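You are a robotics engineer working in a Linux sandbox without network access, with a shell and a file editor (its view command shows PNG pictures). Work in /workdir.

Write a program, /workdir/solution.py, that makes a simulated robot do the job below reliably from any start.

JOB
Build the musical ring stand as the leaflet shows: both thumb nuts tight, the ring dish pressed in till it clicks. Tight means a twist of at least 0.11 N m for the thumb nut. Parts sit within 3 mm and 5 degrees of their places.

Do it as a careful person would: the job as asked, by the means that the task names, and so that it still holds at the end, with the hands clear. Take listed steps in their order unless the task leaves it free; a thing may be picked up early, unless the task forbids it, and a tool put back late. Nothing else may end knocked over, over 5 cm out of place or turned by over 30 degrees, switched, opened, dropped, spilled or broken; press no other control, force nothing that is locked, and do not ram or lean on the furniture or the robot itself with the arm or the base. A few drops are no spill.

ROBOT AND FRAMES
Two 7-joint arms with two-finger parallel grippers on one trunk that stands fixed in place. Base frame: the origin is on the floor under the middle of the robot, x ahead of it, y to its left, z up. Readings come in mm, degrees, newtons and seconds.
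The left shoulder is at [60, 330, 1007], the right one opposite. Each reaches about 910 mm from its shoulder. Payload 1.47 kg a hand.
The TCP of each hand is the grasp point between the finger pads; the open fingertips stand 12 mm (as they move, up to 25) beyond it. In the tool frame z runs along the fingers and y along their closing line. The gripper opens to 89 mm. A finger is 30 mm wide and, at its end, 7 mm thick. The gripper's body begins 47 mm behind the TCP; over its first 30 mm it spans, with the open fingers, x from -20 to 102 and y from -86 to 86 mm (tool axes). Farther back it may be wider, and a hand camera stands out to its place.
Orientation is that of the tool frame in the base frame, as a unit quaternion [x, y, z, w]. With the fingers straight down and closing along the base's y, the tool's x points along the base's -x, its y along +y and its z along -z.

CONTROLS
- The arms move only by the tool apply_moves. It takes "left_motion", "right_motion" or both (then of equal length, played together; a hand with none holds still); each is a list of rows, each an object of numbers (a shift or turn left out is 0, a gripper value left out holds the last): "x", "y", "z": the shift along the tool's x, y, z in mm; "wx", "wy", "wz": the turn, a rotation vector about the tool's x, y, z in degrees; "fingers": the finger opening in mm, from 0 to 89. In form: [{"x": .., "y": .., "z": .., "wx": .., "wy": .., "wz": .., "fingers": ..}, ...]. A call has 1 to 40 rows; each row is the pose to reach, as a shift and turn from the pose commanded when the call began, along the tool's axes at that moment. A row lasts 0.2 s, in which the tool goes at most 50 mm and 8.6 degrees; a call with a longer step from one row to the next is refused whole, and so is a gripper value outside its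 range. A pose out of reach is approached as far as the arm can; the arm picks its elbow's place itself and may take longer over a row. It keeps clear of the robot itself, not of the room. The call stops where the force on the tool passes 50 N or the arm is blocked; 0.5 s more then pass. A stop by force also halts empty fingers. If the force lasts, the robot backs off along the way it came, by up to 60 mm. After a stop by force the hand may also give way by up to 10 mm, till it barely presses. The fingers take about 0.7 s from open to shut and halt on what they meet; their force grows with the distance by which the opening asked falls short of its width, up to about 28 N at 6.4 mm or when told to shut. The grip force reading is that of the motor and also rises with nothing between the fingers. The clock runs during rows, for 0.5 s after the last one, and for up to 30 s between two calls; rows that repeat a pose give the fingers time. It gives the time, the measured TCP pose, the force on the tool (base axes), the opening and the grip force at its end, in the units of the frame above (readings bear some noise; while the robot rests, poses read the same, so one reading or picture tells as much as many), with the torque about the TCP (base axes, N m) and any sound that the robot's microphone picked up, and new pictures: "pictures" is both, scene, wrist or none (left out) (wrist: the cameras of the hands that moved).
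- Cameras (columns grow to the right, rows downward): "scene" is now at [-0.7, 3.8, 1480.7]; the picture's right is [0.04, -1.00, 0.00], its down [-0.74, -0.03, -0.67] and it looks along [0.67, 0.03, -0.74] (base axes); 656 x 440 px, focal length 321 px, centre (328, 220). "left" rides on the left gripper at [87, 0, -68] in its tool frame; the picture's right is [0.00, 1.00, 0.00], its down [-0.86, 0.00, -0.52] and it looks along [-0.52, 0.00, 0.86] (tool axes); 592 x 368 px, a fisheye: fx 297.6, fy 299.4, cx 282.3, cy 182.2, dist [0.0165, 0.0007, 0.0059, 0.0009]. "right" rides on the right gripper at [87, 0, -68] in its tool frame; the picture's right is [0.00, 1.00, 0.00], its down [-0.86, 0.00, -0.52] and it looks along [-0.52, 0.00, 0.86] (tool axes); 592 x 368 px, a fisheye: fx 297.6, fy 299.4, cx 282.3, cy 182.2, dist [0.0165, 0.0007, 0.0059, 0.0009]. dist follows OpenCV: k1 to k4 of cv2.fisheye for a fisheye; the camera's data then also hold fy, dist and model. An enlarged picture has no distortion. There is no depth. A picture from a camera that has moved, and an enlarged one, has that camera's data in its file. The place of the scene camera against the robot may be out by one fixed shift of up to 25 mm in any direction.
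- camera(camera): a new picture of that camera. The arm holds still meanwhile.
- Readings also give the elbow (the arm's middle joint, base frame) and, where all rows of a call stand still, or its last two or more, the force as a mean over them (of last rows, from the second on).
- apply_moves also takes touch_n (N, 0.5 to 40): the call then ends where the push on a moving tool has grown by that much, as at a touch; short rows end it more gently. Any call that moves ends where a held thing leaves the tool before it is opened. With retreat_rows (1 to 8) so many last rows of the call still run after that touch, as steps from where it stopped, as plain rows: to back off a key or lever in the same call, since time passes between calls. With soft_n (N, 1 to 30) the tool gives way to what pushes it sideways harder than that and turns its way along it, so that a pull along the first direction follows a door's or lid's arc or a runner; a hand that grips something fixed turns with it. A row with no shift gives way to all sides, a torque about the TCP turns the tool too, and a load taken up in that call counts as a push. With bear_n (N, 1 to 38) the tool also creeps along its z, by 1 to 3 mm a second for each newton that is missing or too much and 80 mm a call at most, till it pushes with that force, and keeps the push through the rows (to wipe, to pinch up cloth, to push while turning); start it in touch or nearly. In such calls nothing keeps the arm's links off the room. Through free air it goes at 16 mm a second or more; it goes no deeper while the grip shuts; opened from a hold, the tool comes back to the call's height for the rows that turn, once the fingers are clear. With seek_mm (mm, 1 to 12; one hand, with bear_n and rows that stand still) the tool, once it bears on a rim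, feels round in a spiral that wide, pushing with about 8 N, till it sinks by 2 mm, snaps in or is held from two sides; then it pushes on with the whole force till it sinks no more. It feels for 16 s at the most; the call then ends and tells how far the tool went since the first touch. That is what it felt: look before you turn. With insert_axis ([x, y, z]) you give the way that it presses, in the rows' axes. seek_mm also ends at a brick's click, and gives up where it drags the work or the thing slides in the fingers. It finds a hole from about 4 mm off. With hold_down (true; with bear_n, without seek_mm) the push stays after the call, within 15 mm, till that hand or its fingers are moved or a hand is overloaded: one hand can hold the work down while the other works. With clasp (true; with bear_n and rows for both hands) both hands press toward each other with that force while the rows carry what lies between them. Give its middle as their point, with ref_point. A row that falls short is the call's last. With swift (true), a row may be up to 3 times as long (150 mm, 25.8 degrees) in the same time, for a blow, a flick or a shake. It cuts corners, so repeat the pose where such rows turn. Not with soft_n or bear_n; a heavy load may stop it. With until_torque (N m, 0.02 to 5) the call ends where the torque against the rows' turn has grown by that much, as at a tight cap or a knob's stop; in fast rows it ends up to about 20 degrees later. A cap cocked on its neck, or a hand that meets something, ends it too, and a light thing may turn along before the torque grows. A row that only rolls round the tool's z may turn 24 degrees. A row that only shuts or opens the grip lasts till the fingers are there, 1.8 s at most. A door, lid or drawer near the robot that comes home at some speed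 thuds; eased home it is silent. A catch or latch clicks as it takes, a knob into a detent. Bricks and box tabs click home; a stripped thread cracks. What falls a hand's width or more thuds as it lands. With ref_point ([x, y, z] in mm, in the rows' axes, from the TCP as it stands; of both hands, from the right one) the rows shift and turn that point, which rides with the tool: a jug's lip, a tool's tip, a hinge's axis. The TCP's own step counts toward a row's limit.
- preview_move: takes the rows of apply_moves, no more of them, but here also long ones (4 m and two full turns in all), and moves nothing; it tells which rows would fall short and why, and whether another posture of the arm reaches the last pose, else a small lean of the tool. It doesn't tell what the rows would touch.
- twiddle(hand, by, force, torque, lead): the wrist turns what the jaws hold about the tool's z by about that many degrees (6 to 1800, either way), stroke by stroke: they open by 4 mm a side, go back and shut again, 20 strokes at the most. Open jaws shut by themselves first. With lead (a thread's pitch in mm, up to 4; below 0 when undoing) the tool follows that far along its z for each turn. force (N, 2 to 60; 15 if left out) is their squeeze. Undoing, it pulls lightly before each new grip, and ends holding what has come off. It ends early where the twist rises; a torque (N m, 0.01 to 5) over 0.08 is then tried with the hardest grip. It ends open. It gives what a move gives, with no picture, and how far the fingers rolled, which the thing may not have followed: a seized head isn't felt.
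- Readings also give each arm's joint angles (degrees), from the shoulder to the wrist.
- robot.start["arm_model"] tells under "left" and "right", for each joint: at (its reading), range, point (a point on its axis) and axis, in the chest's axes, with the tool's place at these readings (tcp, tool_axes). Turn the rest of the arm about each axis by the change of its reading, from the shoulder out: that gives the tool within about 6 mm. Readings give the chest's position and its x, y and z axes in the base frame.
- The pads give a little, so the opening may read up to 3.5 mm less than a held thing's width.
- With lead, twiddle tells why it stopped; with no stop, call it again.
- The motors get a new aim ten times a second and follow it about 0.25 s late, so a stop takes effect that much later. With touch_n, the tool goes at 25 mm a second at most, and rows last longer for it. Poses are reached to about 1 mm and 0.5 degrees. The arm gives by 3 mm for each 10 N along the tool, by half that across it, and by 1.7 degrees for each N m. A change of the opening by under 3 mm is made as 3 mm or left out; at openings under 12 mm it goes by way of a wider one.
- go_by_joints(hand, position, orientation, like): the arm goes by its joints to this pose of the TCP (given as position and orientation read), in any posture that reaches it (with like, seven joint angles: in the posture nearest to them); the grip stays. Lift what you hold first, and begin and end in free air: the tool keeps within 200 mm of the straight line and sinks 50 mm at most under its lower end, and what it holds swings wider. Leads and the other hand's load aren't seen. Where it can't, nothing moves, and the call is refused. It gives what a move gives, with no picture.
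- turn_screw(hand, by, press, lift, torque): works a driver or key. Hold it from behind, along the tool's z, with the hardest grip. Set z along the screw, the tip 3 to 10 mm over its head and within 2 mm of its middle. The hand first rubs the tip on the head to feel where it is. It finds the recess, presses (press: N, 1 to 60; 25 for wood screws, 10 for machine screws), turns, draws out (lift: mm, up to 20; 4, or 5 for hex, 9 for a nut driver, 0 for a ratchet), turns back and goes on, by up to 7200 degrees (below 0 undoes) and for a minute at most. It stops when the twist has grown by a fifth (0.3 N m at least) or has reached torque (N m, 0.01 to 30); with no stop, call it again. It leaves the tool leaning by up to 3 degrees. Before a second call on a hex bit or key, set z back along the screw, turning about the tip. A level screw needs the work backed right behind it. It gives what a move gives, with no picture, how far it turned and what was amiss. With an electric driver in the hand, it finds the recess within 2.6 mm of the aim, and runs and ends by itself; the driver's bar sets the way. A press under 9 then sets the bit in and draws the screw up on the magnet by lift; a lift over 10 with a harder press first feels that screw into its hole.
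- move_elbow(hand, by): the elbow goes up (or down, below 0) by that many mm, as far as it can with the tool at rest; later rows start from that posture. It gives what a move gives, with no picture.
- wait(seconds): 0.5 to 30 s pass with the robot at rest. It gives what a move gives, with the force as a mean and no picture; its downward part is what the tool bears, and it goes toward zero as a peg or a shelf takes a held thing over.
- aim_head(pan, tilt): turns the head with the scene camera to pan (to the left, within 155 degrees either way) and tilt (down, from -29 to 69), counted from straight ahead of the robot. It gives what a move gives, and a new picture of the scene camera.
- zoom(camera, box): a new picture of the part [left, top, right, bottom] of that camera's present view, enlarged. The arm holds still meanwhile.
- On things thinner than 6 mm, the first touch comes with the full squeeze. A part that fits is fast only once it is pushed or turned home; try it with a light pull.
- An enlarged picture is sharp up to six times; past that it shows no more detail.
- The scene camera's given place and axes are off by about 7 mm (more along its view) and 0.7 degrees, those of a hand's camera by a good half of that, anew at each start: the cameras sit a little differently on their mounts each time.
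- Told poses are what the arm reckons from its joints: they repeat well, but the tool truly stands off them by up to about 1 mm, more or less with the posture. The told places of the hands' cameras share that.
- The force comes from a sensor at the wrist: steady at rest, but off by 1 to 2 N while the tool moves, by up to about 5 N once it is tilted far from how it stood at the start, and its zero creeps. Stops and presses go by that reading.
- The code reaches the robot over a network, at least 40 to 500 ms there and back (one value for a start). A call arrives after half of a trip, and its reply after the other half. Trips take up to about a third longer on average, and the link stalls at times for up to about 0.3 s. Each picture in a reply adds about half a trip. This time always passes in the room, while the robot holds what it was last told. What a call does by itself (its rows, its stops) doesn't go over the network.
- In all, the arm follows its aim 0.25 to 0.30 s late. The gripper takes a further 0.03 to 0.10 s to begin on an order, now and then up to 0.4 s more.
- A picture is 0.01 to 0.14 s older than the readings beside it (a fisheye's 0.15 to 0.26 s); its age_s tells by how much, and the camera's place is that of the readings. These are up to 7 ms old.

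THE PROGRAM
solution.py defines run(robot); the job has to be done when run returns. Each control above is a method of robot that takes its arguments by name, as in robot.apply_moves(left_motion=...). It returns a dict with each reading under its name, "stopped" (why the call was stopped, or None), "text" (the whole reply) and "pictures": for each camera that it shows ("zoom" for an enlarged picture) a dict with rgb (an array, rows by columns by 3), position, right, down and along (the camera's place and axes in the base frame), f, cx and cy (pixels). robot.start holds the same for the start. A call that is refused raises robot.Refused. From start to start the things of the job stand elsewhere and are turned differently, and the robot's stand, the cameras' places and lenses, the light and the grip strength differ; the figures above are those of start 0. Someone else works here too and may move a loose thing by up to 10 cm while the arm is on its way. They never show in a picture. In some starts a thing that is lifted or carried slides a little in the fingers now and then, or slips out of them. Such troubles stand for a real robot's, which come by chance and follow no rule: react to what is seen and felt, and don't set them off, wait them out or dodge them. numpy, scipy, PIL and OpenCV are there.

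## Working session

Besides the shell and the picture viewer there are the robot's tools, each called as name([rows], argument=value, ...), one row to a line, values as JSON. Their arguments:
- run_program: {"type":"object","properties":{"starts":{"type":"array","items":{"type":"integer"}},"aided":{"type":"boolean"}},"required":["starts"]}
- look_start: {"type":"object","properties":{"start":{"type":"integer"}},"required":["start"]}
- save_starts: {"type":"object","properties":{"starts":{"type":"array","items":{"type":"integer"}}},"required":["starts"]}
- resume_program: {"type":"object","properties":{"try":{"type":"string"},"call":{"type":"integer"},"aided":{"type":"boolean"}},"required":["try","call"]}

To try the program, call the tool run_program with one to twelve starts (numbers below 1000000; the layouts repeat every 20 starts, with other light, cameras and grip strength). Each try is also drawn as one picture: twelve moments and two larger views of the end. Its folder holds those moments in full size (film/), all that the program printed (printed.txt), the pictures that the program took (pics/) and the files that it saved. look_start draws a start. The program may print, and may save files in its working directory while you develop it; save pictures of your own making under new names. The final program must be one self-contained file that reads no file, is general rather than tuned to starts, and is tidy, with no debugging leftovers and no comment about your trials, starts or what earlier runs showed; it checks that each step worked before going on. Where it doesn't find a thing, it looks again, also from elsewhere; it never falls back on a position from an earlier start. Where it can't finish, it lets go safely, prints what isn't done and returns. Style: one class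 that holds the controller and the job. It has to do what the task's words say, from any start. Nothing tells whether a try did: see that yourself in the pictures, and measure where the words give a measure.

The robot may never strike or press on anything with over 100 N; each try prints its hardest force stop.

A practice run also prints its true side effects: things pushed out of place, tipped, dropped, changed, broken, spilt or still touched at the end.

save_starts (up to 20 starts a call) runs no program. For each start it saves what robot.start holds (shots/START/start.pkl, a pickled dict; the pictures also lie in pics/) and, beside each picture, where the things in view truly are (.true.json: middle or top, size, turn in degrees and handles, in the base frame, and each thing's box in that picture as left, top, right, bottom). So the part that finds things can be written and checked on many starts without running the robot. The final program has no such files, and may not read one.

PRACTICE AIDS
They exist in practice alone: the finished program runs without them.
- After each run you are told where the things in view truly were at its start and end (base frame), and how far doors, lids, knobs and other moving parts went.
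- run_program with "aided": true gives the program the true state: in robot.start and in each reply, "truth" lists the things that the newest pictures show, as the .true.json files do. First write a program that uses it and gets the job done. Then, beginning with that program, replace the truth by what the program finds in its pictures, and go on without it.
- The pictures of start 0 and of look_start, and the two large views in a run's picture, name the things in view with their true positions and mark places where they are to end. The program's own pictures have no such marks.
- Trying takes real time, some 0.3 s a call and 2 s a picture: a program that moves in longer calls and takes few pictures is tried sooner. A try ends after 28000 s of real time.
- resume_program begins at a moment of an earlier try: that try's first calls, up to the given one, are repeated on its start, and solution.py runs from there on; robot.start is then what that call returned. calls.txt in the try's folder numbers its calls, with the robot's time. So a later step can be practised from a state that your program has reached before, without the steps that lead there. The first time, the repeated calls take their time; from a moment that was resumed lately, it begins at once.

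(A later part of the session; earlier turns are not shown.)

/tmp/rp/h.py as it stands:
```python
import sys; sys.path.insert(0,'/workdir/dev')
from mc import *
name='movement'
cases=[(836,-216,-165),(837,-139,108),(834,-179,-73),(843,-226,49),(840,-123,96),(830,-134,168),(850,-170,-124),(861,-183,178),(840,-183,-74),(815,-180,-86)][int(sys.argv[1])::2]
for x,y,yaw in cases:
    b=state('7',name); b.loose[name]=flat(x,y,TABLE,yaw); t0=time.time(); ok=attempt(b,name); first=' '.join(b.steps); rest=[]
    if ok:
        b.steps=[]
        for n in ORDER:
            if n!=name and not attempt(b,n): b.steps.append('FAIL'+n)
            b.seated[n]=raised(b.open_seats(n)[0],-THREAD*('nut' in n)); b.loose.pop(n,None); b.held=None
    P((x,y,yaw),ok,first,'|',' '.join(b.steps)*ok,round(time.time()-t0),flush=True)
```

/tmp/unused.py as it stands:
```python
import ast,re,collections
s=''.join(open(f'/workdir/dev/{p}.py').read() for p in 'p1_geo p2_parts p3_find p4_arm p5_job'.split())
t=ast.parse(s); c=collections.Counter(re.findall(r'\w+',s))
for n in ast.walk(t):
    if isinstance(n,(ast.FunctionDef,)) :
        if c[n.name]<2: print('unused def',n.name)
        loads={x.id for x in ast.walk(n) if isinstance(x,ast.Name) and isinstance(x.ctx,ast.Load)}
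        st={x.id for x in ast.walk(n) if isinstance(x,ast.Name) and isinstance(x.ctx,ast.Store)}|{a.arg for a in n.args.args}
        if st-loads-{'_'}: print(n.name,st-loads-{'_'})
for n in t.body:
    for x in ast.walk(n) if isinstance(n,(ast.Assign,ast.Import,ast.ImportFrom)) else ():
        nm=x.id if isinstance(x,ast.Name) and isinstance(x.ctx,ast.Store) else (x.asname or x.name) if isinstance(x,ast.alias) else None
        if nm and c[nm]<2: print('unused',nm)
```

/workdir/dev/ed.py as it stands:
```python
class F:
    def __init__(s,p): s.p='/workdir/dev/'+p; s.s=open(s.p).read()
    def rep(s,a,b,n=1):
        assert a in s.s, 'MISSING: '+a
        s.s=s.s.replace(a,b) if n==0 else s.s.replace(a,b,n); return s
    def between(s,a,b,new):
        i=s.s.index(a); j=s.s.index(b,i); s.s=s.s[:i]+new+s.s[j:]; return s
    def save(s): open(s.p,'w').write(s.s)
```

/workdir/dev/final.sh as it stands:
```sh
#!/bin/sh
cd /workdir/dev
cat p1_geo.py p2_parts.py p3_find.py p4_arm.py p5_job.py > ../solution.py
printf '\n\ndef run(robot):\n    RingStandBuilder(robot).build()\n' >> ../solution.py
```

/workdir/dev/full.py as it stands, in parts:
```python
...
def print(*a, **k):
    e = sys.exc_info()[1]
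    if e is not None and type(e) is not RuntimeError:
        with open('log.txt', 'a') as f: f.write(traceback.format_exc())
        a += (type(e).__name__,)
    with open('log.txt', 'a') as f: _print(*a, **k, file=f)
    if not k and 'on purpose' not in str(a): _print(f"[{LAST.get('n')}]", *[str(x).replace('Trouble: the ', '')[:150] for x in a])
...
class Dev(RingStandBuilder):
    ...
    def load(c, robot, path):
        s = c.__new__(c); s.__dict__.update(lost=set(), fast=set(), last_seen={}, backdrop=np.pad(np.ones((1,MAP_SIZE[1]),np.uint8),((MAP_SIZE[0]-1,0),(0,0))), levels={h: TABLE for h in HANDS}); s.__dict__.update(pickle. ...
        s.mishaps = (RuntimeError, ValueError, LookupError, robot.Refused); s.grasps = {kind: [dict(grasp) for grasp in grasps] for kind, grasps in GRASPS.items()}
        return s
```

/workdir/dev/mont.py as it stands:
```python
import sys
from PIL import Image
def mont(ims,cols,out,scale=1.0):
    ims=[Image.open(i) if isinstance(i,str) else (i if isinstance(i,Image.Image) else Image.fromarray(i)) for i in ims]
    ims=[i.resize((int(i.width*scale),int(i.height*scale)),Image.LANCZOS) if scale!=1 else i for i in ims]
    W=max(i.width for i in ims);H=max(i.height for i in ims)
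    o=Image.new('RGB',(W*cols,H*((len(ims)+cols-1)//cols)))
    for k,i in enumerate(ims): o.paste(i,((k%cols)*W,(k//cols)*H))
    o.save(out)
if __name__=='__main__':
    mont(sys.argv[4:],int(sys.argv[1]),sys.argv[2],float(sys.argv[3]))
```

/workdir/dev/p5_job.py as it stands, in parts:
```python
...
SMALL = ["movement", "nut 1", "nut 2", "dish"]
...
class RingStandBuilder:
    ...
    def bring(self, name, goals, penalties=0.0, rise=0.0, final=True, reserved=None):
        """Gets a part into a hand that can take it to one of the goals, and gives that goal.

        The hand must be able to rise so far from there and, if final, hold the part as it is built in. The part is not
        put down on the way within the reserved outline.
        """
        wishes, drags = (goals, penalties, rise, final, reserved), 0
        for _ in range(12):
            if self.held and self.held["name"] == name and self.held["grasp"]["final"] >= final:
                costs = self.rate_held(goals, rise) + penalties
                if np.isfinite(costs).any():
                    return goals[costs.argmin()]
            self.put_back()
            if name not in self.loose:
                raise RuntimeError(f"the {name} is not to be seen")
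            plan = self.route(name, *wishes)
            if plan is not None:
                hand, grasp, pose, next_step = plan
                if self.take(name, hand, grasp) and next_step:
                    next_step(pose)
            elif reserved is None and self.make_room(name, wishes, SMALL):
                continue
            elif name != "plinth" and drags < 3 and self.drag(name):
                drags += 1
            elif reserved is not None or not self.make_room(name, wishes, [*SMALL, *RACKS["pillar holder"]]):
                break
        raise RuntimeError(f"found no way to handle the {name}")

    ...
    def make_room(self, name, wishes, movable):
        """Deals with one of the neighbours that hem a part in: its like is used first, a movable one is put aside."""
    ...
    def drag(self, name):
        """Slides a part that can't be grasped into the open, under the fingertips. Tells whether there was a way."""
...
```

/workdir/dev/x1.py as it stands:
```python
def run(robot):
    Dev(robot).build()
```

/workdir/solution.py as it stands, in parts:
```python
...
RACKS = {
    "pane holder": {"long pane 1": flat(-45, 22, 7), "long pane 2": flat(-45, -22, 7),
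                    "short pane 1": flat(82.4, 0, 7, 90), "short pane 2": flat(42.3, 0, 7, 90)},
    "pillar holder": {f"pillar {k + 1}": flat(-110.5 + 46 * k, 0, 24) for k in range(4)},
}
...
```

View /workdir/runs/045_start187/film.png

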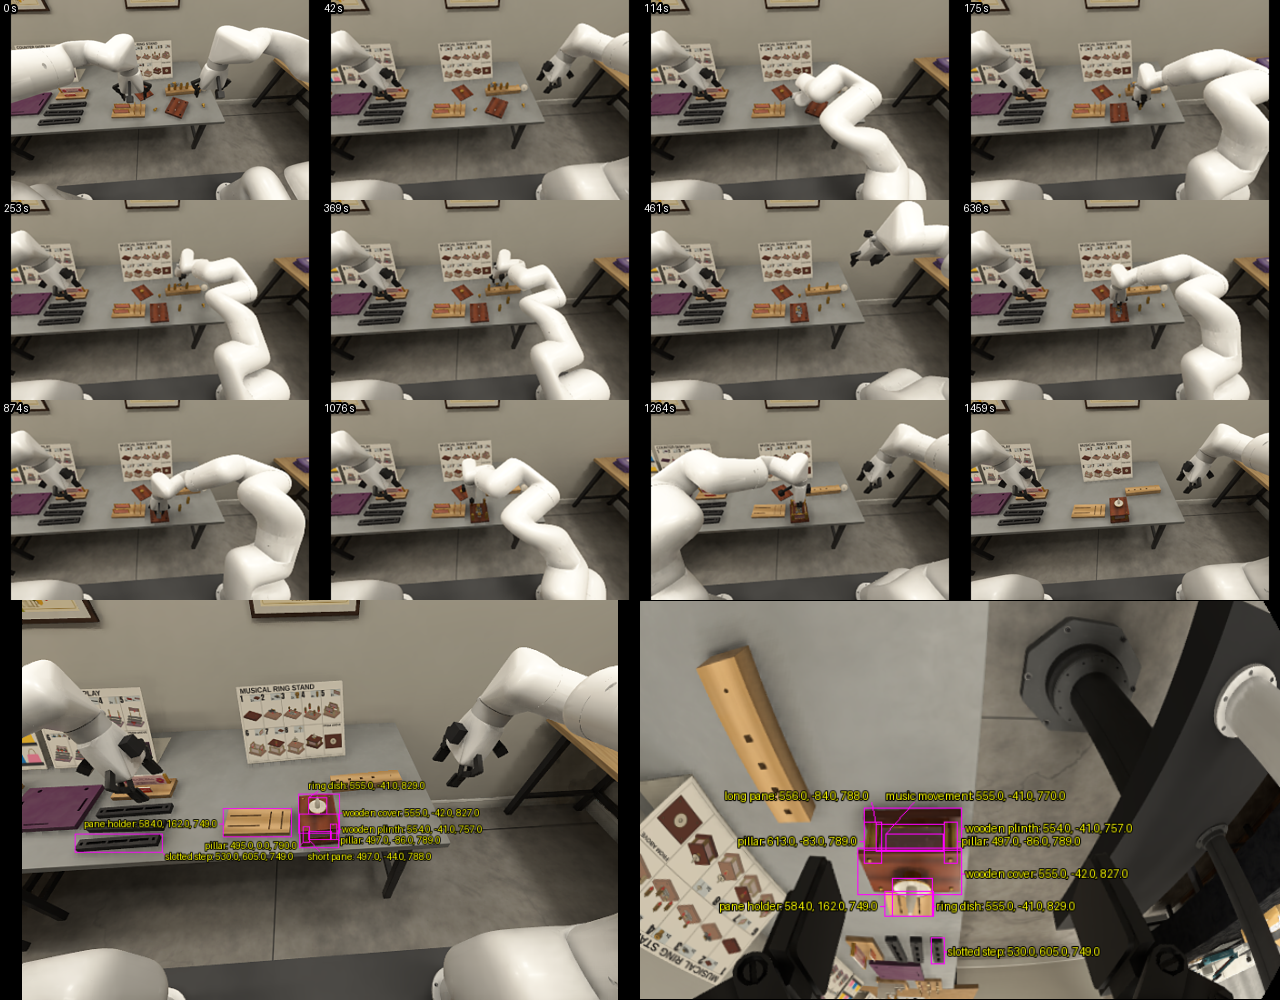

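```bash
cd /workdir/dev; python3 - <<'EOF'
from ed import F
f=F('p5_job.py')
f.rep("wishes, drags = (goals, penalties, rise, final, reserved), 0","wishes, drags_left = (goals, penalties, rise, final, reserved), 0 if name == \"plinth\" else 3")
f.rep('''            elif name != "plinth" and drags < 3 and self.drag(name):
                drags += 1
            elif reserved is not None or not self.make_room(name, wishes, [*SMALL, *RACKS["pillar holder"]]):
                break
''','''            elif drags_left and self.drag(name):
                drags_left -= 1
            elif reserved is None and self.make_room(name, wishes, [*SMALL, *RACKS["pillar holder"]]):
                drags_left = 0
            else:
                break
''')
f.save()
EOF
sh mk.sh x1.py; cd /tmp/rp; export OPENBLAS_NUM_THREADS=1; (timeout 500 python3 h.py 0 > d1.txt 2>&1 & timeout 500 python3 h.py 1 > d2.txt 2>&1; wait); cut -c1-60 d1.txt d2.txt; cd /workdir; sh dev/final.sh; python3 /tmp/unused.py; awk 'length>120' solution.py | wc -l; diff dev/final_043.py solution.py; cp solution.py dev/final_046.py
```

```text
(836, -216, -165) True pilr pilr movr | nutr nutr nutr pilr 
(834, -179, -73) True pilr movr movr | nutr nutr nutr pilr p
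(840, -123, 96) True pilr movr movr | nutr nutr nutr pilr pi
(850, -170, -124) True pilr pilr movr movr | nutr nutr nutr 
(840, -183, -74) True movr movr | nutr nutr nutr pilr pilr p
(837, -139, 108) True pilr movr movr | nutr nutr nutr pilr p
(843, -226, 49) True pilr pilr movr | nutr nutr nutr pilr pi
(830, -134, 168) True pilr movr | nutr nutr nutr pilr pilr p
(861, -183, 178) True pilr movr | nutr nutr nutr pilr pilr p
(815, -180, -86) True pilr movr movr | nutr nutr nutr pilr p
unused def __init__
unused def build
0
1114c1114
<         self.mapped = False
---
>         self.backdrop = np.zeros(MAP_SIZE, np.uint8)  # the cells at and behind the leaflet's foot
1362c1362
<             if name == "movement" and not self.mapped and set(LARGE) <= set(self.loose):
---
>             if name == "movement" and not self.backdrop.any() and set(LARGE) <= set(self.loose):
1480c1480,1483
<         """Notes what stands behind and beside the parts (the leaflet, other work) as walls to keep off."""
---
>         """Notes what stands behind and beside the parts (the leaning leaflet, other work) as walls to keep off.
> 
>         Not all views reach far back, so what was noted there before is kept.
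>         """
1492c1495
<         behind = np.maximum.accumulate(long_marks * (x > 750) * (y > self.table_corner[1] + 25), axis=0) | (x > 960)
---
>         behind = np.maximum.accumulate(long_marks * (x > 750) * (y > self.table_corner[1] + 25), axis=0) | (x > 950)
1494a1498
>         self.backdrop = behind | self.backdrop & (x > 880)
1496c1500
<         leaning = np.minimum(behind * 20 + 5 * CELL * np.cumsum(behind, axis=0), 280)
---
>         leaning = np.minimum(self.backdrop * 20 + 2.5 * CELL * np.cumsum(self.backdrop, axis=0), 280)
1498d1501
<         self.mapped = True
1800,1801c1803,1804
<         wishes = (goals, penalties, rise, final, reserved)
<         for _ in range(9):
---
>         wishes, drags_left = (goals, penalties, rise, final, reserved), 0 if name == "plinth" else 3
>         for _ in range(12):
1814c1817,1823
<             elif not (reserved is None and self.make_room(name, wishes) or name != "plinth" and self.drag(name)):
---
>             elif reserved is None and self.make_room(name, wishes, SMALL):
>                 continue
>             elif drags_left and self.drag(name):
>                 drags_left -= 1
>             elif reserved is None and self.make_room(name, wishes, [*SMALL, *RACKS["pillar holder"]]):
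>                 drags_left = 0
>             else:
1831,1834c1840,1843
<     def make_room(self, name, wishes):
<         """Deals with a neighbour that hems a part in: its like is used first, a small part is put aside."""
<         middles = {other: apply(pose, model(other)["middle"]) for other, pose in self.loose.items()}
<         reserved = ring(130, TABLE, *middles[name][:2])
---
>     def make_room(self, name, wishes, movable):
>         """Deals with one of the neighbours that hem a part in: its like is used first, a movable one is put aside."""
>         middles = {other: apply(pose, model(other)["middle"])[:2] for other, pose in self.loose.items()}
>         reserved, nearer = ring(130, TABLE, *middles[name]), []
1837c1846
<             if not (0 < distance < 125 and (alike or other in SMALL)):
---
>             if not (0 < distance < 140 and (alike or other in movable)):
1839c1848
<             pose = self.loose.pop(other)
---
>             poses = {neighbour: self.loose.pop(neighbour) for neighbour in [*nearer, other]}
1841c1850
<             self.loose[other] = pose
---
>             self.loose.update(poses)
1843,1844c1852,1853
<                 continue
<             if alike and self.route(other, *wishes):
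---
>                 nearer.append(other)
>             elif alike and self.route(other, *wishes):
1847c1856
<             if not alike and self.route(other, self.free_places(other, reserved), 0, 0, False, reserved):
---
>             elif not alike and self.route(other, self.free_places(other, reserved), 0, 0, False, reserved):
```

run_program(starts=[207,206,212,216,219,213], aided=false)

```text
start 207: the program ran to its end; ended at 1397 s after 703 calls; force stops 0; side effects: none; picture: runs/046_start207/film.png
truly, at the start (base frame, mm): wooden plinth middle [591.0, -170.0, 757.0], turned -29.0 degrees; music movement middle [837.0, -183.0, 749.0], turned -75.0 degrees; pillar middle [744.0, -129.0, 803.0], turned -86.0 degrees; pillar middle [747.0, -175.0, 803.0], turned -86.0 degrees; pillar middle [750.0, -221.0, 803.0], turned -86.0 degrees; pillar middle [752.0, -267.0, 803.0], turned -86.0 degrees; long pane middle [564.0, 208.0, 774.0], turned -93.0 degrees; long pane middle [608.0, 206.0, 774.0], turned -93.0 degrees; short pane middle [582.0, 120.0, 774.0], turned -3.0 degrees; short pane middle [580.0, 80.0, 774.0], turned -3.0 degrees; wooden cover middle [766.0, 77.0, 751.0], turned 32.0 degrees; thumb nut middle [586.0, -19.0, 750.0], turned -34.0 degrees; thumb nut middle [595.0, -360.0, 750.0], turned 180.0 degrees; ring dish middle [749.0, -403.0, 773.0], turned -14.0 degrees; slotted step middle [530.0, 605.0, 749.0], turned -89.0 degrees; slotted step middle [598.0, 605.0, 749.0], turned -92.0 degrees
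truly, at the end (base frame, mm): wooden plinth middle [551.0, -36.0, 757.0], turned -5.0 degrees; music movement middle [551.0, -35.0, 770.0], turned -5.0 degrees; pillar middle [606.0, -83.0, 789.0], turned -94.0 degrees; pillar middle [613.0, 3.0, 789.0], turned 175.0 degrees; pillar middle [490.0, -74.0, 789.0], turned -4.0 degrees; pillar middle [497.0, 12.0, 789.0], turned 175.0 degrees; long pane middle [549.0, -79.0, 788.0], turned 176.0 degrees; long pane middle [555.0, 7.0, 788.0], turned 176.0 degrees; short pane middle [609.0, -40.0, 788.0], turned 86.0 degrees; short pane middle [493.0, -31.0, 788.0], turned 86.0 degrees; wooden cover middle [552.0, -36.0, 827.0], turned -4.0 degrees; thumb nut middle [514.0, -33.0, 778.0], turned 0.0 degrees; thumb nut middle [588.0, -39.0, 778.0], turned -32.0 degrees; ring dish middle [551.0, -35.0, 829.0], turned -107.0 degrees; pane holder middle [584.0, 162.0, 749.0], turned -93.0 degrees; slotted step middle [530.0, 605.0, 749.0], turned -89.0 degrees
Trouble: the nut 2 did not come between the fingers.
Trouble: the nut 2 is not where it was.
The ring stand is built: both nuts are tight and the dish has clicked in.

start 206: the program ran to its end; ended at 1343 s after 623 calls; force stops 0; side effects: none; picture: runs/046_start206/film.png
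truly, at the start (base frame, mm): wooden plinth middle [598.0, 44.0, 757.0], turned 58.0 degrees; music movement middle [692.0, -250.0, 749.0], turned -53.0 degrees; pillar middle [595.0, -114.0, 803.0], turned -91.0 degrees; pillar middle [594.0, -160.0, 803.0], turned -91.0 degrees; pillar middle [593.0, -206.0, 803.0], turned -91.0 degrees; pillar middle [592.0, -252.0, 803.0], turned -91.0 degrees; long pane middle [422.0, 318.0, 774.0], turned -71.0 degrees; long pane middle [464.0, 332.0, 774.0], turned -71.0 degrees; short pane middle [471.0, 243.0, 774.0], turned 19.0 degrees; short pane middle [483.0, 205.0, 774.0], turned 19.0 degrees; wooden cover middle [662.0, 293.0, 751.0], turned 105.0 degrees; thumb nut middle [478.0, -247.0, 750.0], turned -24.0 degrees; thumb nut middle [799.0, -333.0, 750.0], turned -164.0 degrees; ring dish middle [415.0, -145.0, 773.0], turned -165.0 degrees; pane holder middle [457.0, 282.0, 749.0], turned -71.0 degrees
truly, at the end (base frame, mm): wooden plinth middle [543.0, 34.0, 757.0], turned 86.0 degrees; music movement middle [544.0, 34.0, 770.0], turned -95.0 degrees; pillar middle [497.0, -20.0, 789.0], turned 176.0 degrees; pillar middle [582.0, -27.0, 789.0], turned 176.0 degrees; pillar middle [591.0, 89.0, 789.0], turned -4.0 degrees; pillar middle [505.0, 95.0, 789.0], turned -94.0 degrees; long pane middle [502.0, 38.0, 788.0], turned 86.0 degrees; long pane middle [587.0, 31.0, 788.0], turned -94.0 degrees; short pane middle [540.0, -23.0, 788.0], turned -5.0 degrees; short pane middle [549.0, 92.0, 788.0], turned -5.0 degrees; wooden cover middle [544.0, 34.0, 827.0], turned 86.0 degrees; thumb nut middle [541.0, -3.0, 778.0], turned 90.0 degrees; thumb nut middle [546.0, 71.0, 778.0], turned 32.0 degrees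; ring dish middle [544.0, 34.0, 829.0], turned 95.0 degrees; pane holder middle [457.0, 283.0, 749.0], turned -71.0 degrees; pillar holder middle [593.0, -224.0, 757.0], turned -91.0 degrees
Trouble: the movement did not come between the fingers.
The ring stand is built: both nuts are tight and the dish has clicked in.

start 212: the program ran to its end; ended at 1247 s after 641 calls; force stops 0; side effects: none; picture: runs/046_start212/film.png
truly, at the start (base frame, mm): wooden plinth middle [572.0, 115.0, 757.0], turned 170.0 degrees; music movement middle [756.0, 133.0, 749.0], turned -65.0 degrees; pillar middle [710.0, 20.0, 803.0], turned -90.0 degrees; pillar middle [710.0, -26.0, 803.0], turned -90.0 degrees; pillar middle [710.0, -72.0, 803.0], turned -90.0 degrees; pillar middle [710.0, -118.0, 803.0], turned -90.0 degrees; long pane middle [496.0, 472.0, 774.0], turned -101.0 degrees; long pane middle [539.0, 463.0, 774.0], turned -101.0 degrees; short pane middle [501.0, 382.0, 774.0], turned -11.0 degrees; short pane middle [493.0, 343.0, 774.0], turned -11.0 degrees; wooden cover middle [727.0, 382.0, 751.0], turned -70.0 degrees; thumb nut middle [535.0, -183.0, 750.0], turned -67.0 degrees; thumb nut middle [550.0, -13.0, 750.0], turned 49.0 degrees; ring dish middle [823.0, -103.0, 773.0], turned 57.0 degrees; pane holder middle [509.0, 423.0, 749.0], turned -101.0 degrees
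truly, at the end (base frame, mm): wooden plinth middle [531.0, 42.0, 757.0], turned -174.0 degrees; music movement middle [531.0, 41.0, 770.0], turned 6.0 degrees; pillar middle [585.0, 90.0, 789.0], turned -84.0 degrees; pillar middle [478.0, -7.0, 789.0], turned -174.0 degrees; pillar middle [593.0, 5.0, 789.0], turned -84.0 degrees; pillar middle [469.0, 79.0, 789.0], turned -83.0 degrees; long pane middle [536.0, -1.0, 788.0], turned -175.0 degrees; long pane middle [527.0, 85.0, 788.0], turned -175.0 degrees; short pane middle [474.0, 36.0, 788.0], turned 96.0 degrees; short pane middle [590.0, 47.0, 788.0], turned 96.0 degrees; wooden cover middle [532.0, 42.0, 827.0], turned -174.0 degrees; thumb nut middle [494.0, 38.0, 778.0], turned -21.0 degrees; thumb nut middle [568.0, 45.0, 778.0], turned 68.0 degrees; ring dish middle [531.0, 41.0, 829.0], turned -92.0 degrees; pane holder middle [509.0, 423.0, 749.0], turned -101.0 degrees; pillar holder middle [710.0, -90.0, 757.0], turned -90.0 degrees
Trouble: the nut 1 did not come between the fingers.
The ring stand is built: both nuts are tight and the dish has clicked in.

start 216: the program ran to its end; ended at 1348 s after 694 calls; force stops 0; side effects: none; picture: runs/046_start216/film.png
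truly, at the start (base frame, mm): wooden plinth middle [620.0, 106.0, 757.0], turned 5.0 degrees; music movement middle [515.0, -239.0, 749.0], turned 121.0 degrees; pillar middle [698.0, -60.0, 803.0], turned -113.0 degrees; pillar middle [680.0, -102.0, 803.0], turned -113.0 degrees; pillar middle [662.0, -144.0, 803.0], turned -113.0 degrees; pillar middle [644.0, -187.0, 803.0], turned -113.0 degrees; long pane middle [498.0, 379.0, 774.0], turned -74.0 degrees; long pane middle [540.0, 391.0, 774.0], turned -74.0 degrees; short pane middle [543.0, 301.0, 774.0], turned 16.0 degrees; short pane middle [554.0, 262.0, 774.0], turned 16.0 degrees; wooden cover middle [705.0, 297.0, 751.0], turned -94.0 degrees; thumb nut middle [446.0, 21.0, 750.0], turned -95.0 degrees; thumb nut middle [782.0, -224.0, 750.0], turned -16.0 degrees; ring dish middle [788.0, -98.0, 773.0], turned 109.0 degrees; pane holder middle [532.0, 341.0, 749.0], turned -74.0 degrees
truly, at the end (base frame, mm): wooden plinth middle [551.0, -1.0, 757.0], turned 66.0 degrees; music movement middle [551.0, -2.0, 770.0], turned -114.0 degrees; pillar middle [488.0, -37.0, 789.0], turned 157.0 degrees; pillar middle [567.0, -71.0, 789.0], turned 156.0 degrees; pillar middle [614.0, 35.0, 789.0], turned 156.0 degrees; pillar middle [535.0, 69.0, 789.0], turned -24.0 degrees; long pane middle [591.0, -18.0, 788.0], turned -114.0 degrees; long pane middle [512.0, 16.0, 788.0], turned -114.0 degrees; short pane middle [529.0, -55.0, 788.0], turned -23.0 degrees; short pane middle [575.0, 52.0, 788.0], turned -23.0 degrees; wooden cover middle [552.0, -1.0, 827.0], turned -114.0 degrees; thumb nut middle [566.0, 33.0, 778.0], turned -177.0 degrees; thumb nut middle [536.0, -35.0, 778.0], turned -137.0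 degrees; ring dish middle [551.0, -2.0, 829.0], turned -73.0 degrees; pane holder middle [532.0, 341.0, 749.0], turned -74.0 degrees; pillar holder middle [654.0, -161.0, 757.0], turned -113.0 degrees
Trouble: the nut 2 slipped out of the fingers.
The ring stand is built: both nuts are tight and the dish has clicked in.

start 219: the program ran to its end; ended at 1163 s after 642 calls; force stops 0; side effects: none; picture: runs/046_start219/film.png
truly, at the start (base frame, mm): wooden plinth middle [611.0, -5.0, 757.0], turned -19.0 degrees; music movement middle [463.0, -21.0, 749.0], turned -112.0 degrees; pillar middle [637.0, -161.0, 803.0], turned -75.0 degrees; pillar middle [649.0, -206.0, 803.0], turned -75.0 degrees; pillar middle [661.0, -250.0, 803.0], turned -75.0 degrees; pillar middle [673.0, -294.0, 803.0], turned -75.0 degrees; long pane middle [572.0, 253.0, 774.0], turned -93.0 degrees; long pane middle [616.0, 251.0, 774.0], turned -93.0 degrees; short pane middle [590.0, 165.0, 774.0], turned -3.0 degrees; short pane middle [588.0, 125.0, 774.0], turned -3.0 degrees; wooden cover middle [746.0, 275.0, 751.0], turned 68.0 degrees; thumb nut middle [525.0, -118.0, 750.0], turned -173.0 degrees; thumb nut middle [455.0, -424.0, 750.0], turned 101.0 degrees; ring dish middle [775.0, -290.0, 773.0], turned 151.0 degrees; pillar holder middle [665.0, -267.0, 757.0], turned -75.0 degrees; pane holder middle [592.0, 207.0, 749.0], turned -93.0 degrees
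truly, at the end (base frame, mm): wooden plinth middle [608.0, -2.0, 757.0], turned -21.0 degrees; music movement middle [609.0, -2.0, 770.0], turned 160.0 degrees; pillar middle [648.0, -63.0, 789.0], turned 160.0 degrees; pillar middle [539.0, -22.0, 790.0], turned 160.0 degrees; pillar middle [678.0, 18.0, 789.0], turned -21.0 degrees; pillar middle [569.0, 58.0, 790.0], turned 159.0 degrees; long pane middle [594.0, -43.0, 788.0], turned 159.0 degrees; long pane middle [625.0, 38.0, 788.0], turned 160.0 degrees; short pane middle [663.0, -23.0, 788.0], turned 70.0 degrees; short pane middle [555.0, 18.0, 788.0], turned 69.0 degrees; wooden cover middle [609.0, -2.0, 827.0], turned 160.0 degrees; thumb nut middle [643.0, -15.0, 778.0], turned -53.0 degrees; thumb nut middle [574.0, 11.0, 778.0], turned 11.0 degrees; ring dish middle [609.0, -2.0, 829.0], turned 131.0 degrees; pillar holder middle [665.0, -267.0, 757.0], turned -75.0 degrees; pane holder middle [592.0, 207.0, 749.0], turned -93.0 degrees
Trouble: the nut 2 did not come between the fingers.
The ring stand is built: both nuts are tight and the dish has clicked in.

start 213: the program ran to its end; ended at 1286 s after 609 calls; force stops 0; side effects: none; picture: runs/046_start213/film.png
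truly, at the start (base frame, mm): wooden plinth middle [676.0, 99.0, 757.0], turned -177.0 degrees; music movement middle [451.0, -165.0, 749.0], turned -21.0 degrees; pillar middle [648.0, -42.0, 803.0], turned -97.0 degrees; pillar middle [642.0, -87.0, 803.0], turned -97.0 degrees; pillar middle [637.0, -133.0, 803.0], turned -97.0 degrees; pillar middle [631.0, -179.0, 803.0], turned -97.0 degrees; long pane middle [466.0, 360.0, 774.0], turned -72.0 degrees; long pane middle [508.0, 373.0, 774.0], turned -72.0 degrees; short pane middle [513.0, 283.0, 774.0], turned 18.0 degrees; short pane middle [525.0, 245.0, 774.0], turned 18.0 degrees; wooden cover middle [681.0, 386.0, 751.0], turned 89.0 degrees; thumb nut middle [502.0, -17.0, 750.0], turned -4.0 degrees; thumb nut middle [755.0, -27.0, 750.0], turned 133.0 degrees; ring dish middle [825.0, -141.0, 773.0], turned -121.0 degrees; pane holder middle [500.0, 323.0, 749.0], turned -72.0 degrees; pillar holder middle [635.0, -151.0, 757.0], turned -97.0 degrees
truly, at the end (base frame, mm): wooden plinth middle [510.0, 49.0, 757.0], turned -104.0 degrees; music movement middle [511.0, 49.0, 770.0], turned -104.0 degrees; pillar middle [539.0, -18.0, 789.0], turned 167.0 degrees; pillar middle [455.0, 3.0, 789.0], turned 167.0 degrees; pillar middle [566.0, 95.0, 789.0], turned -14.0 degrees; pillar middle [483.0, 115.0, 789.0], turned 165.0 degrees; long pane middle [469.0, 60.0, 788.0], turned 76.0 degrees; long pane middle [553.0, 39.0, 788.0], turned -104.0 degrees; short pane middle [498.0, -8.0, 788.0], turned -13.0 degrees; short pane middle [525.0, 104.0, 788.0], turned -13.0 degrees; wooden cover middle [511.0, 49.0, 827.0], turned 76.0 degrees; thumb nut middle [519.0, 85.0, 778.0], turned -169.0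 degrees; thumb nut middle [502.0, 13.0, 778.0], turned 127.0 degrees; ring dish middle [511.0, 49.0, 829.0], turned -62.0 degrees; pane holder middle [500.0, 323.0, 749.0], turned -72.0 degrees; pillar holder middle [635.0, -151.0, 757.0], turned -97.0 degrees
The ring stand is built: both nuts are tight and the dish has clicked in.
```

```bash
cd /workdir; cat > /tmp/rp/miss.py <<'EOF'
import sys,json,glob; sys.path.insert(0,'/workdir/dev')
from mont import mont
import numpy as np
rows=[]
for run in sys.argv[1:]:
    pics=sorted(glob.glob(glob.glob(f'/workdir/runs/{run}')[0]+'/pics/*_zoom.png'),key=lambda f:int(f.split('/')[-1].split('_')[0]))
    ov=[i for i,f in enumerate(pics) if abs(json.load(open(f[:-3]+'json'))['position'][2]-1230)<6 and json.load(open(f[:-3]+'json'))['along'][2]<-0.99]
    firsts=[i for i in ov if i-1 not in ov][1:]
    for i in firsts[:2]:
        print(run,[p.split('/')[-1] for p in pics[i-1:i+7]]); rows+=[pics[k] for k in (i-1,i,i+2,i+4,i+5,i+7)]
mont(rows,6,'/tmp/m.png',0.38)
EOF
python3 /tmp/rp/miss.py 046_start207 046_start206 046_start212 046_start219
```

```text
046_start207 ['260_zoom.png', '277_zoom.png', '279_zoom.png', '282_zoom.png', '284_zoom.png', '287_zoom.png', '290_zoom.png', '294_zoom.png']
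046_start207 ['312_zoom.png', '319_zoom.png', '321_zoom.png', '324_zoom.png', '326_zoom.png', '330_zoom.png', '333_zoom.png', '335_zoom.png']
046_start206 ['063_zoom.png', '080_zoom.png', '082_zoom.png', '086_zoom.png', '089_zoom.png', '091_zoom.png', '095_zoom.png', '100_zoom.png']
046_start212 ['042_zoom.png', '058_zoom.png', '060_zoom.png', '064_zoom.png', '067_zoom.png', '071_zoom.png', '075_zoom.png', '077_zoom.png']
046_start219 ['225_zoom.png', '237_zoom.png', '240_zoom.png', '243_zoom.png', '245_zoom.png', '251_zoom.png', '254_zoom.png', '256_zoom.png']
```

View /tmp/m.png

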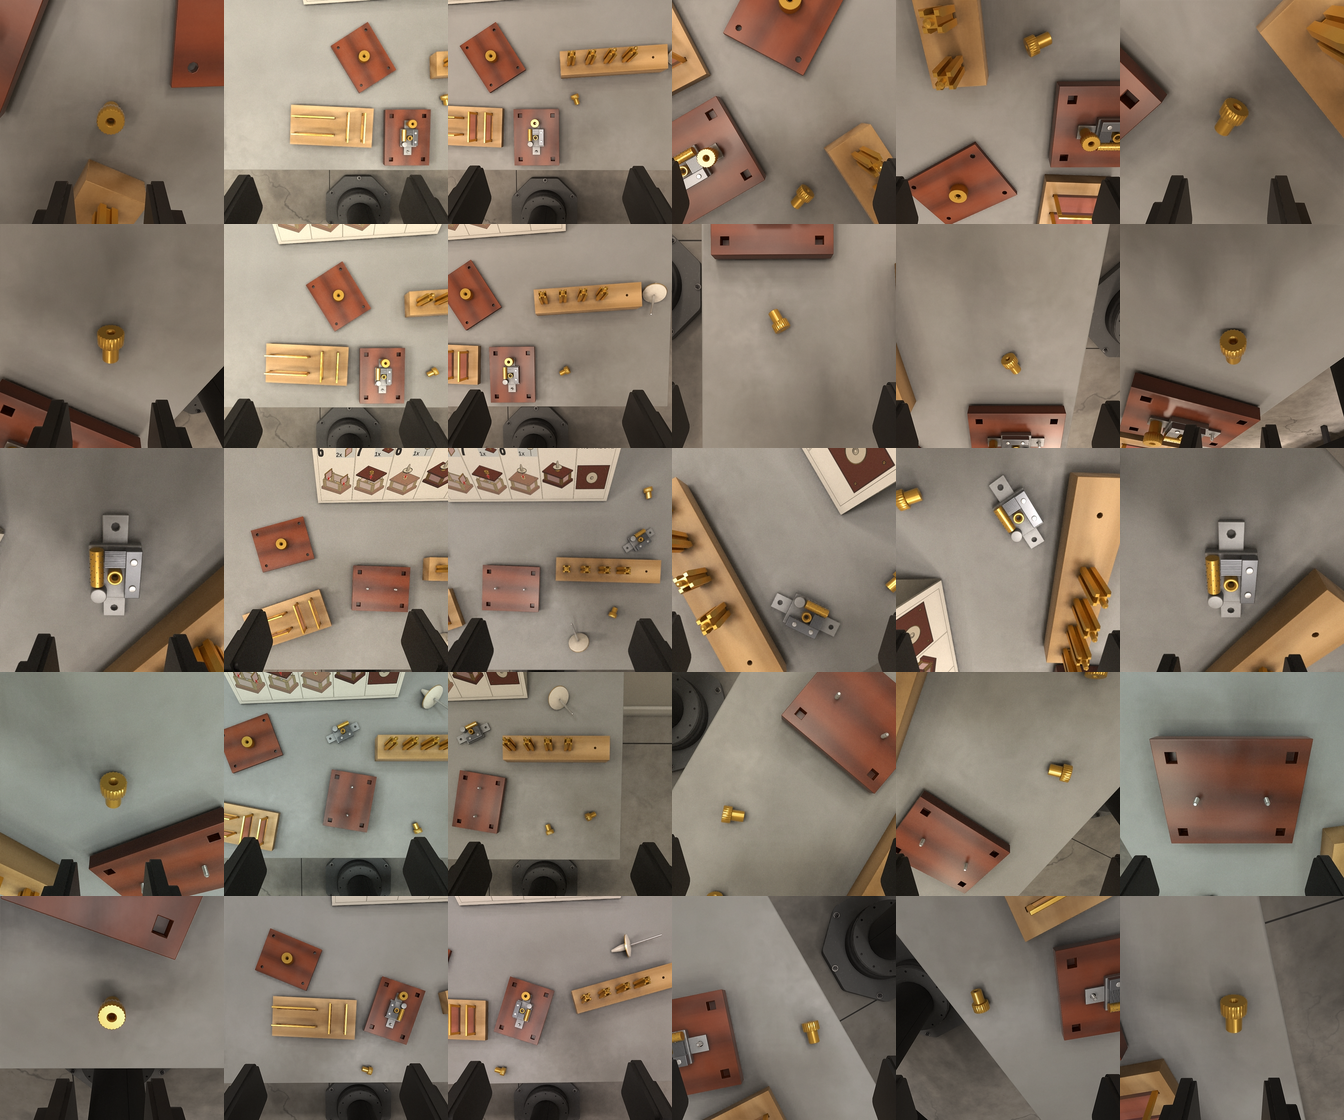

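run_program(starts=[201,204,209,211,214,215], aided=false)

```text
start 201: the program ran to its end; ended at 1386 s after 643 calls; force stops 0; side effects: none; picture: runs/047_start201/film.png
truly, at the start (base frame, mm): wooden plinth middle [524.0, 102.0, 757.0], turned 166.0 degrees; music movement middle [488.0, -180.0, 749.0], turned -155.0 degrees; pillar middle [645.0, -36.0, 803.0], turned -93.0 degrees; pillar middle [643.0, -82.0, 803.0], turned -93.0 degrees; pillar middle [640.0, -128.0, 803.0], turned -93.0 degrees; pillar middle [638.0, -174.0, 803.0], turned -93.0 degrees; long pane middle [454.0, 373.0, 774.0], turned -87.0 degrees; long pane middle [498.0, 375.0, 774.0], turned -87.0 degrees; short pane middle [480.0, 287.0, 774.0], turned 3.0 degrees; short pane middle [482.0, 247.0, 774.0], turned 3.0 degrees; wooden cover middle [704.0, 373.0, 751.0], turned -21.0 degrees; thumb nut middle [493.0, -12.0, 750.0], turned 32.0 degrees; thumb nut middle [538.0, -99.0, 750.0], turned -77.0 degrees; ring dish middle [717.0, 58.0, 773.0], turned -74.0 degrees; pane holder middle [478.0, 329.0, 749.0], turned -87.0 degrees
truly, at the end (base frame, mm): wooden plinth middle [494.0, 71.0, 757.0], turned 90.0 degrees; music movement middle [494.0, 72.0, 770.0], turned 90.0 degrees; pillar middle [451.0, 13.0, 789.0], turned 180.0 degrees; pillar middle [537.0, 14.0, 789.0], turned -180.0 degrees; pillar middle [451.0, 130.0, 789.0], turned 2.0 degrees; pillar middle [537.0, 130.0, 789.0], turned -180.0 degrees; long pane middle [451.0, 71.0, 788.0], turned 90.0 degrees; long pane middle [537.0, 72.0, 788.0], turned -90.0 degrees; short pane middle [494.0, 130.0, 788.0], turned -1.0 degrees; short pane middle [495.0, 13.0, 788.0],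 turned 1.0 degrees; wooden cover middle [494.0, 71.0, 827.0], turned -89.0 degrees; thumb nut middle [494.0, 34.0, 778.0], turned -64.0 degrees; thumb nut middle [494.0, 108.0, 778.0], turned 153.0 degrees; ring dish middle [494.0, 72.0, 829.0], turned -78.0 degrees; pane holder middle [478.0, 329.0, 749.0], turned -87.0 degrees; pillar holder middle [639.0, -146.0, 757.0], turned -93.0 degrees
Trouble: the nut 1 did not come between the fingers.
The ring stand is built: both nuts are tight and the dish has clicked in.

start 204: the program ran to its end; ended at 1017 s after 572 calls; force stops 0; side effects: none; picture: runs/047_start204/film.png
truly, at the start (base frame, mm): wooden plinth middle [515.0, -118.0, 757.0], turned -164.0 degrees; music movement middle [460.0, -327.0, 749.0], turned -42.0 degrees; pillar middle [662.0, -108.0, 803.0], turned -85.0 degrees; pillar middle [666.0, -154.0, 803.0], turned -85.0 degrees; pillar middle [671.0, -200.0, 803.0], turned -85.0 degrees; pillar middle [675.0, -246.0, 803.0], turned -85.0 degrees; long pane middle [495.0, 346.0, 774.0], turned -82.0 degrees; long pane middle [538.0, 352.0, 774.0], turned -82.0 degrees; short pane middle [528.0, 263.0, 774.0], turned 8.0 degrees; short pane middle [534.0, 223.0, 774.0], turned 8.0 degrees; wooden cover middle [736.0, 225.0, 751.0], turned 101.0 degrees; thumb nut middle [524.0, 75.0, 750.0], turned -159.0 degrees; thumb nut middle [737.0, -37.0, 750.0], turned -30.0 degrees; ring dish middle [550.0, -258.0, 773.0], turned 132.0 degrees; pane holder middle [523.0, 304.0, 749.0], turned -82.0 degrees; pillar holder middle [672.0, -218.0, 757.0], turned -85.0 degrees
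truly, at the end (base frame, mm): wooden plinth middle [552.0, 21.0, 757.0], turned -163.0 degrees; music movement middle [552.0, 22.0, 770.0], turned 17.0 degrees; pillar middle [620.0, -3.0, 789.0], turned 105.0 degrees; pillar middle [509.0, -36.0, 789.0], turned 107.0 degrees; pillar middle [484.0, 46.0, 789.0], turned -73.0 degrees; pillar middle [595.0, 80.0, 789.0], turned -163.0 degrees; long pane middle [565.0, -20.0, 788.0], turned -163.0 degrees; long pane middle [541.0, 63.0, 788.0], turned -163.0 degrees; short pane middle [497.0, 5.0, 788.0], turned 107.0 degrees; short pane middle [608.0, 38.0, 788.0], turned 107.0 degrees; wooden cover middle [553.0, 21.0, 827.0], turned -163.0 degrees; thumb nut middle [587.0, 32.0, 778.0], turned 153.0 degrees; ring dish middle [552.0, 22.0, 829.0], turned -119.0 degrees; pane holder middle [523.0, 304.0, 749.0], turned -82.0 degrees; pillar holder middle [672.0, -218.0, 757.0], turned -85.0 degrees; slotted step middle [498.0, 655.0, 749.0], turned -92.0 degrees
The ring stand is built: both nuts are tight and the dish has clicked in.

start 209: the program ran to its end; ended at 1088 s after 634 calls; force stops 0; side effects: none; picture: runs/047_start209/film.png
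truly, at the start (base frame, mm): wooden plinth middle [670.0, -4.0, 757.0], turned 27.0 degrees; music movement middle [476.0, -45.0, 749.0], turned 31.0 degrees; pillar middle [664.0, -156.0, 803.0], turned -90.0 degrees; pillar middle [664.0, -202.0, 803.0], turned -90.0 degrees; pillar middle [664.0, -248.0, 803.0], turned -90.0 degrees; pillar middle [664.0, -294.0, 803.0], turned -90.0 degrees; long pane middle [463.0, 289.0, 774.0], turned -111.0 degrees; long pane middle [505.0, 273.0, 774.0], turned -111.0 degrees; short pane middle [453.0, 200.0, 774.0], turned -21.0 degrees; short pane middle [439.0, 163.0, 774.0], turned -21.0 degrees; wooden cover middle [787.0, 202.0, 751.0], turned 15.0 degrees; thumb nut middle [439.0, -185.0, 750.0], turned -139.0 degrees; thumb nut middle [743.0, -238.0, 750.0], turned -149.0 degrees; ring dish middle [561.0, -270.0, 773.0], turned 14.0 degrees; pane holder middle [468.0, 239.0, 749.0], turned -111.0 degrees
truly, at the end (base frame, mm): wooden plinth middle [543.0, -4.0, 757.0], turned -2.0 degrees; music movement middle [543.0, -4.0, 770.0], turned -2.0 degrees; pillar middle [600.0, -49.0, 789.0], turned 87.0 degrees; pillar middle [483.0, -45.0, 789.0], turned 178.0 degrees; pillar middle [603.0, 37.0, 789.0], turned -2.0 degrees; pillar middle [487.0, 40.0, 789.0], turned -2.0 degrees; long pane middle [541.0, -47.0, 788.0], turned -2.0 degrees; long pane middle [546.0, 38.0, 788.0], turned 178.0 degrees; short pane middle [485.0, -3.0, 788.0], turned 88.0 degrees; short pane middle [602.0, -6.0, 788.0], turned 88.0 degrees; wooden cover middle [544.0, -4.0, 827.0], turned -2.0 degrees; thumb nut middle [506.0, -3.0, 778.0], turned 149.0 degrees; ring dish middle [543.0, -4.0, 829.0], turned -65.0 degrees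; pane holder middle [468.0, 239.0, 749.0], turned -111.0 degrees; pillar holder middle [664.0, -266.0, 757.0], turned -90.0 degrees; slotted step middle [498.0, 605.0, 749.0], turned -92.0 degrees
The ring stand is built: both nuts are tight and the dish has clicked in.

start 211: the program ran to its end; ended at 1185 s after 600 calls; force stops 0; side effects: none; picture: runs/047_start211/film.png
truly, at the start (base frame, mm): wooden plinth middle [549.0, 69.0, 757.0], turned -107.0 degrees; music movement middle [715.0, 249.0, 749.0], turned 92.0 degrees; pillar middle [696.0, 3.0, 803.0], turned -88.0 degrees; pillar middle [698.0, -43.0, 803.0], turned -88.0 degrees; pillar middle [700.0, -89.0, 803.0], turned -88.0 degrees; pillar middle [702.0, -135.0, 803.0], turned -88.0 degrees; long pane middle [495.0, 392.0, 774.0], turned -96.0 degrees; long pane middle [538.0, 388.0, 774.0], turned -96.0 degrees; short pane middle [507.0, 304.0, 774.0], turned -6.0 degrees; short pane middle [503.0, 264.0, 774.0], turned -6.0 degrees; wooden cover middle [723.0, 434.0, 751.0], turned -24.0 degrees; thumb nut middle [779.0, -297.0, 750.0], turned 123.0 degrees; thumb nut middle [454.0, -86.0, 750.0], turned 77.0 degrees; ring dish middle [704.0, 110.0, 773.0], turned 162.0 degrees; pane holder middle [512.0, 345.0, 749.0], turned -96.0 degrees
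truly, at the end (base frame, mm): wooden plinth middle [542.0, 44.0, 757.0], turned -93.0 degrees; music movement middle [543.0, 43.0, 770.0], turned 87.0 degrees; pillar middle [588.0, 99.0, 789.0], turned -3.0 degrees; pillar middle [496.0, -12.0, 789.0], turned 175.0 degrees; pillar middle [582.0, -17.0, 789.0], turned -3.0 degrees; pillar middle [503.0, 104.0, 789.0], turned -94.0 degrees; long pane middle [499.0, 45.0, 788.0], turned -93.0 degrees; long pane middle [585.0, 41.0, 788.0], turned -93.0 degrees; short pane middle [540.0, -15.0, 788.0], turned -2.0 degrees; short pane middle [546.0, 101.0, 788.0], turned -3.0 degrees; wooden cover middle [543.0, 43.0, 827.0], turned -93.0 degrees; thumb nut middle [544.0, 81.0, 778.0], turned 75.0 degrees; thumb nut middle [540.0, 7.0, 778.0], turned 65.0 degrees; ring dish middle [543.0, 43.0, 829.0], turned 61.0 degrees; pane holder middle [512.0, 345.0, 749.0], turned -96.0 degrees; pillar holder middle [700.0, -107.0, 757.0], turned -88.0 degrees
The ring stand is built: both nuts are tight and the dish has clicked in.

start 214: the program ran to its end; ended at 1439 s after 684 calls; force stops 0; side effects: none; picture: runs/047_start214/film.png
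truly, at the start (base frame, mm): wooden plinth middle [706.0, -36.0, 757.0], turned 12.0 degrees; music movement middle [555.0, -272.0, 749.0], turned 133.0 degrees; pillar middle [762.0, -163.0, 803.0], turned -93.0 degrees; pillar middle [759.0, -209.0, 803.0], turned -93.0 degrees; pillar middle [757.0, -255.0, 803.0], turned -93.0 degrees; pillar middle [755.0, -301.0, 803.0], turned -93.0 degrees; long pane middle [597.0, 274.0, 774.0], turned -94.0 degrees; long pane middle [641.0, 271.0, 774.0], turned -94.0 degrees; short pane middle [613.0, 186.0, 774.0], turned -4.0 degrees; short pane middle [610.0, 146.0, 774.0], turned -4.0 degrees; wooden cover middle [787.0, 246.0, 751.0], turned 65.0 degrees; thumb nut middle [627.0, -157.0, 750.0], turned 127.0 degrees; thumb nut middle [636.0, -261.0, 750.0], turned -154.0 degrees; ring dish middle [700.0, -382.0, 773.0], turned -37.0 degrees; pane holder middle [616.0, 228.0, 749.0], turned -94.0 degrees
truly, at the end (base frame, mm): wooden plinth middle [579.0, -3.0, 757.0], turned -4.0 degrees; music movement middle [580.0, -3.0, 770.0], turned 176.0 degrees; pillar middle [519.0, -42.0, 789.0], turned -94.0 degrees; pillar middle [634.0, -50.0, 789.0], turned 176.0 degrees; pillar middle [641.0, 36.0, 789.0], turned -4.0 degrees; pillar middle [525.0, 44.0, 789.0], turned -4.0 degrees; long pane middle [577.0, -46.0, 788.0], turned -5.0 degrees; long pane middle [583.0, 40.0, 788.0], turned -4.0 degrees; short pane middle [638.0, -7.0, 788.0], turned 86.0 degrees; short pane middle [522.0, 2.0, 788.0], turned 86.0 degrees; wooden cover middle [580.0, -3.0, 827.0], turned 176.0 degrees; thumb nut middle [542.0, -1.0, 778.0], turned 132.0 degrees; thumb nut middle [616.0, -6.0, 778.0], turned -175.0 degrees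; ring dish middle [580.0, -3.0, 829.0], turned 166.0 degrees; pane holder middle [616.0, 228.0, 749.0], turned -94.0 degrees; slotted step middle [530.0, 605.0, 749.0], turned -89.0 degrees
Trouble: the short pane 2 slipped out of the fingers.
Trouble: the dish slipped out of the fingers.
The ring stand is built: both nuts are tight and the dish has clicked in.

start 215: the program ran to its end; ended at 1208 s after 679 calls; force stops 0; side effects: none; picture: runs/047_start215/film.png
truly, at the start (base frame, mm): wooden plinth middle [738.0, 224.0, 757.0], turned 123.0 degrees; music movement middle [496.0, -179.0, 749.0], turned -132.0 degrees; pillar middle [703.0, -3.0, 803.0], turned -88.0 degrees; pillar middle [705.0, -49.0, 803.0], turned -88.0 degrees; pillar middle [707.0, -95.0, 803.0], turned -88.0 degrees; pillar middle [708.0, -141.0, 803.0], turned -88.0 degrees; long pane middle [516.0, 428.0, 774.0], turned -90.0 degrees; long pane middle [560.0, 428.0, 774.0], turned -90.0 degrees; short pane middle [539.0, 341.0, 774.0], turned 0.0 degrees; short pane middle [539.0, 301.0, 774.0], turned 0.0 degrees; wooden cover middle [698.0, 433.0, 751.0], turned -159.0 degrees; thumb nut middle [514.0, -73.0, 750.0], turned 76.0 degrees; thumb nut middle [488.0, 192.0, 750.0], turned -135.0 degrees; ring dish middle [769.0, -10.0, 773.0], turned -51.0 degrees; pane holder middle [539.0, 383.0, 749.0], turned -90.0 degrees; slotted step middle [480.0, 805.0, 749.0], turned -89.0 degrees
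truly, at the end (base frame, mm): wooden plinth middle [542.0, 5.0, 757.0], turned 91.0 degrees; music movement middle [542.0, 6.0, 770.0], turned 91.0 degrees; pillar middle [584.0, 64.0, 790.0], turned -179.0 degrees; pillar middle [586.0, -51.0, 789.0], turned -179.0 degrees; pillar middle [501.0, -54.0, 789.0], turned 1.0 degrees; pillar middle [498.0, 62.0, 789.0], turned -179.0 degrees; long pane middle [499.0, 5.0, 788.0], turned -89.0 degrees; long pane middle [585.0, 7.0, 788.0], turned -88.0 degrees; short pane middle [544.0, -53.0, 788.0], turned 1.0 degrees; short pane middle [541.0, 62.0, 788.0], turned 1.0 degrees; wooden cover middle [543.0, 6.0, 827.0], turned -88.0 degrees; thumb nut middle [543.0, -32.0, 778.0], turned -163.0 degrees; thumb nut middle [541.0, 42.0, 778.0], turned 55.0 degrees; ring dish middle [542.0, 6.0, 829.0], turned 168.0 degrees; pane holder middle [538.0, 383.0, 749.0], turned -89.0 degrees; pillar holder middle [707.0, -113.0, 757.0], turned -88.0 degrees
Trouble: the nut 2 did not come between the fingers.
Trouble: the dish slipped out of the fingers.
The ring stand is built: both nuts are tight and the dish has clicked in.
```

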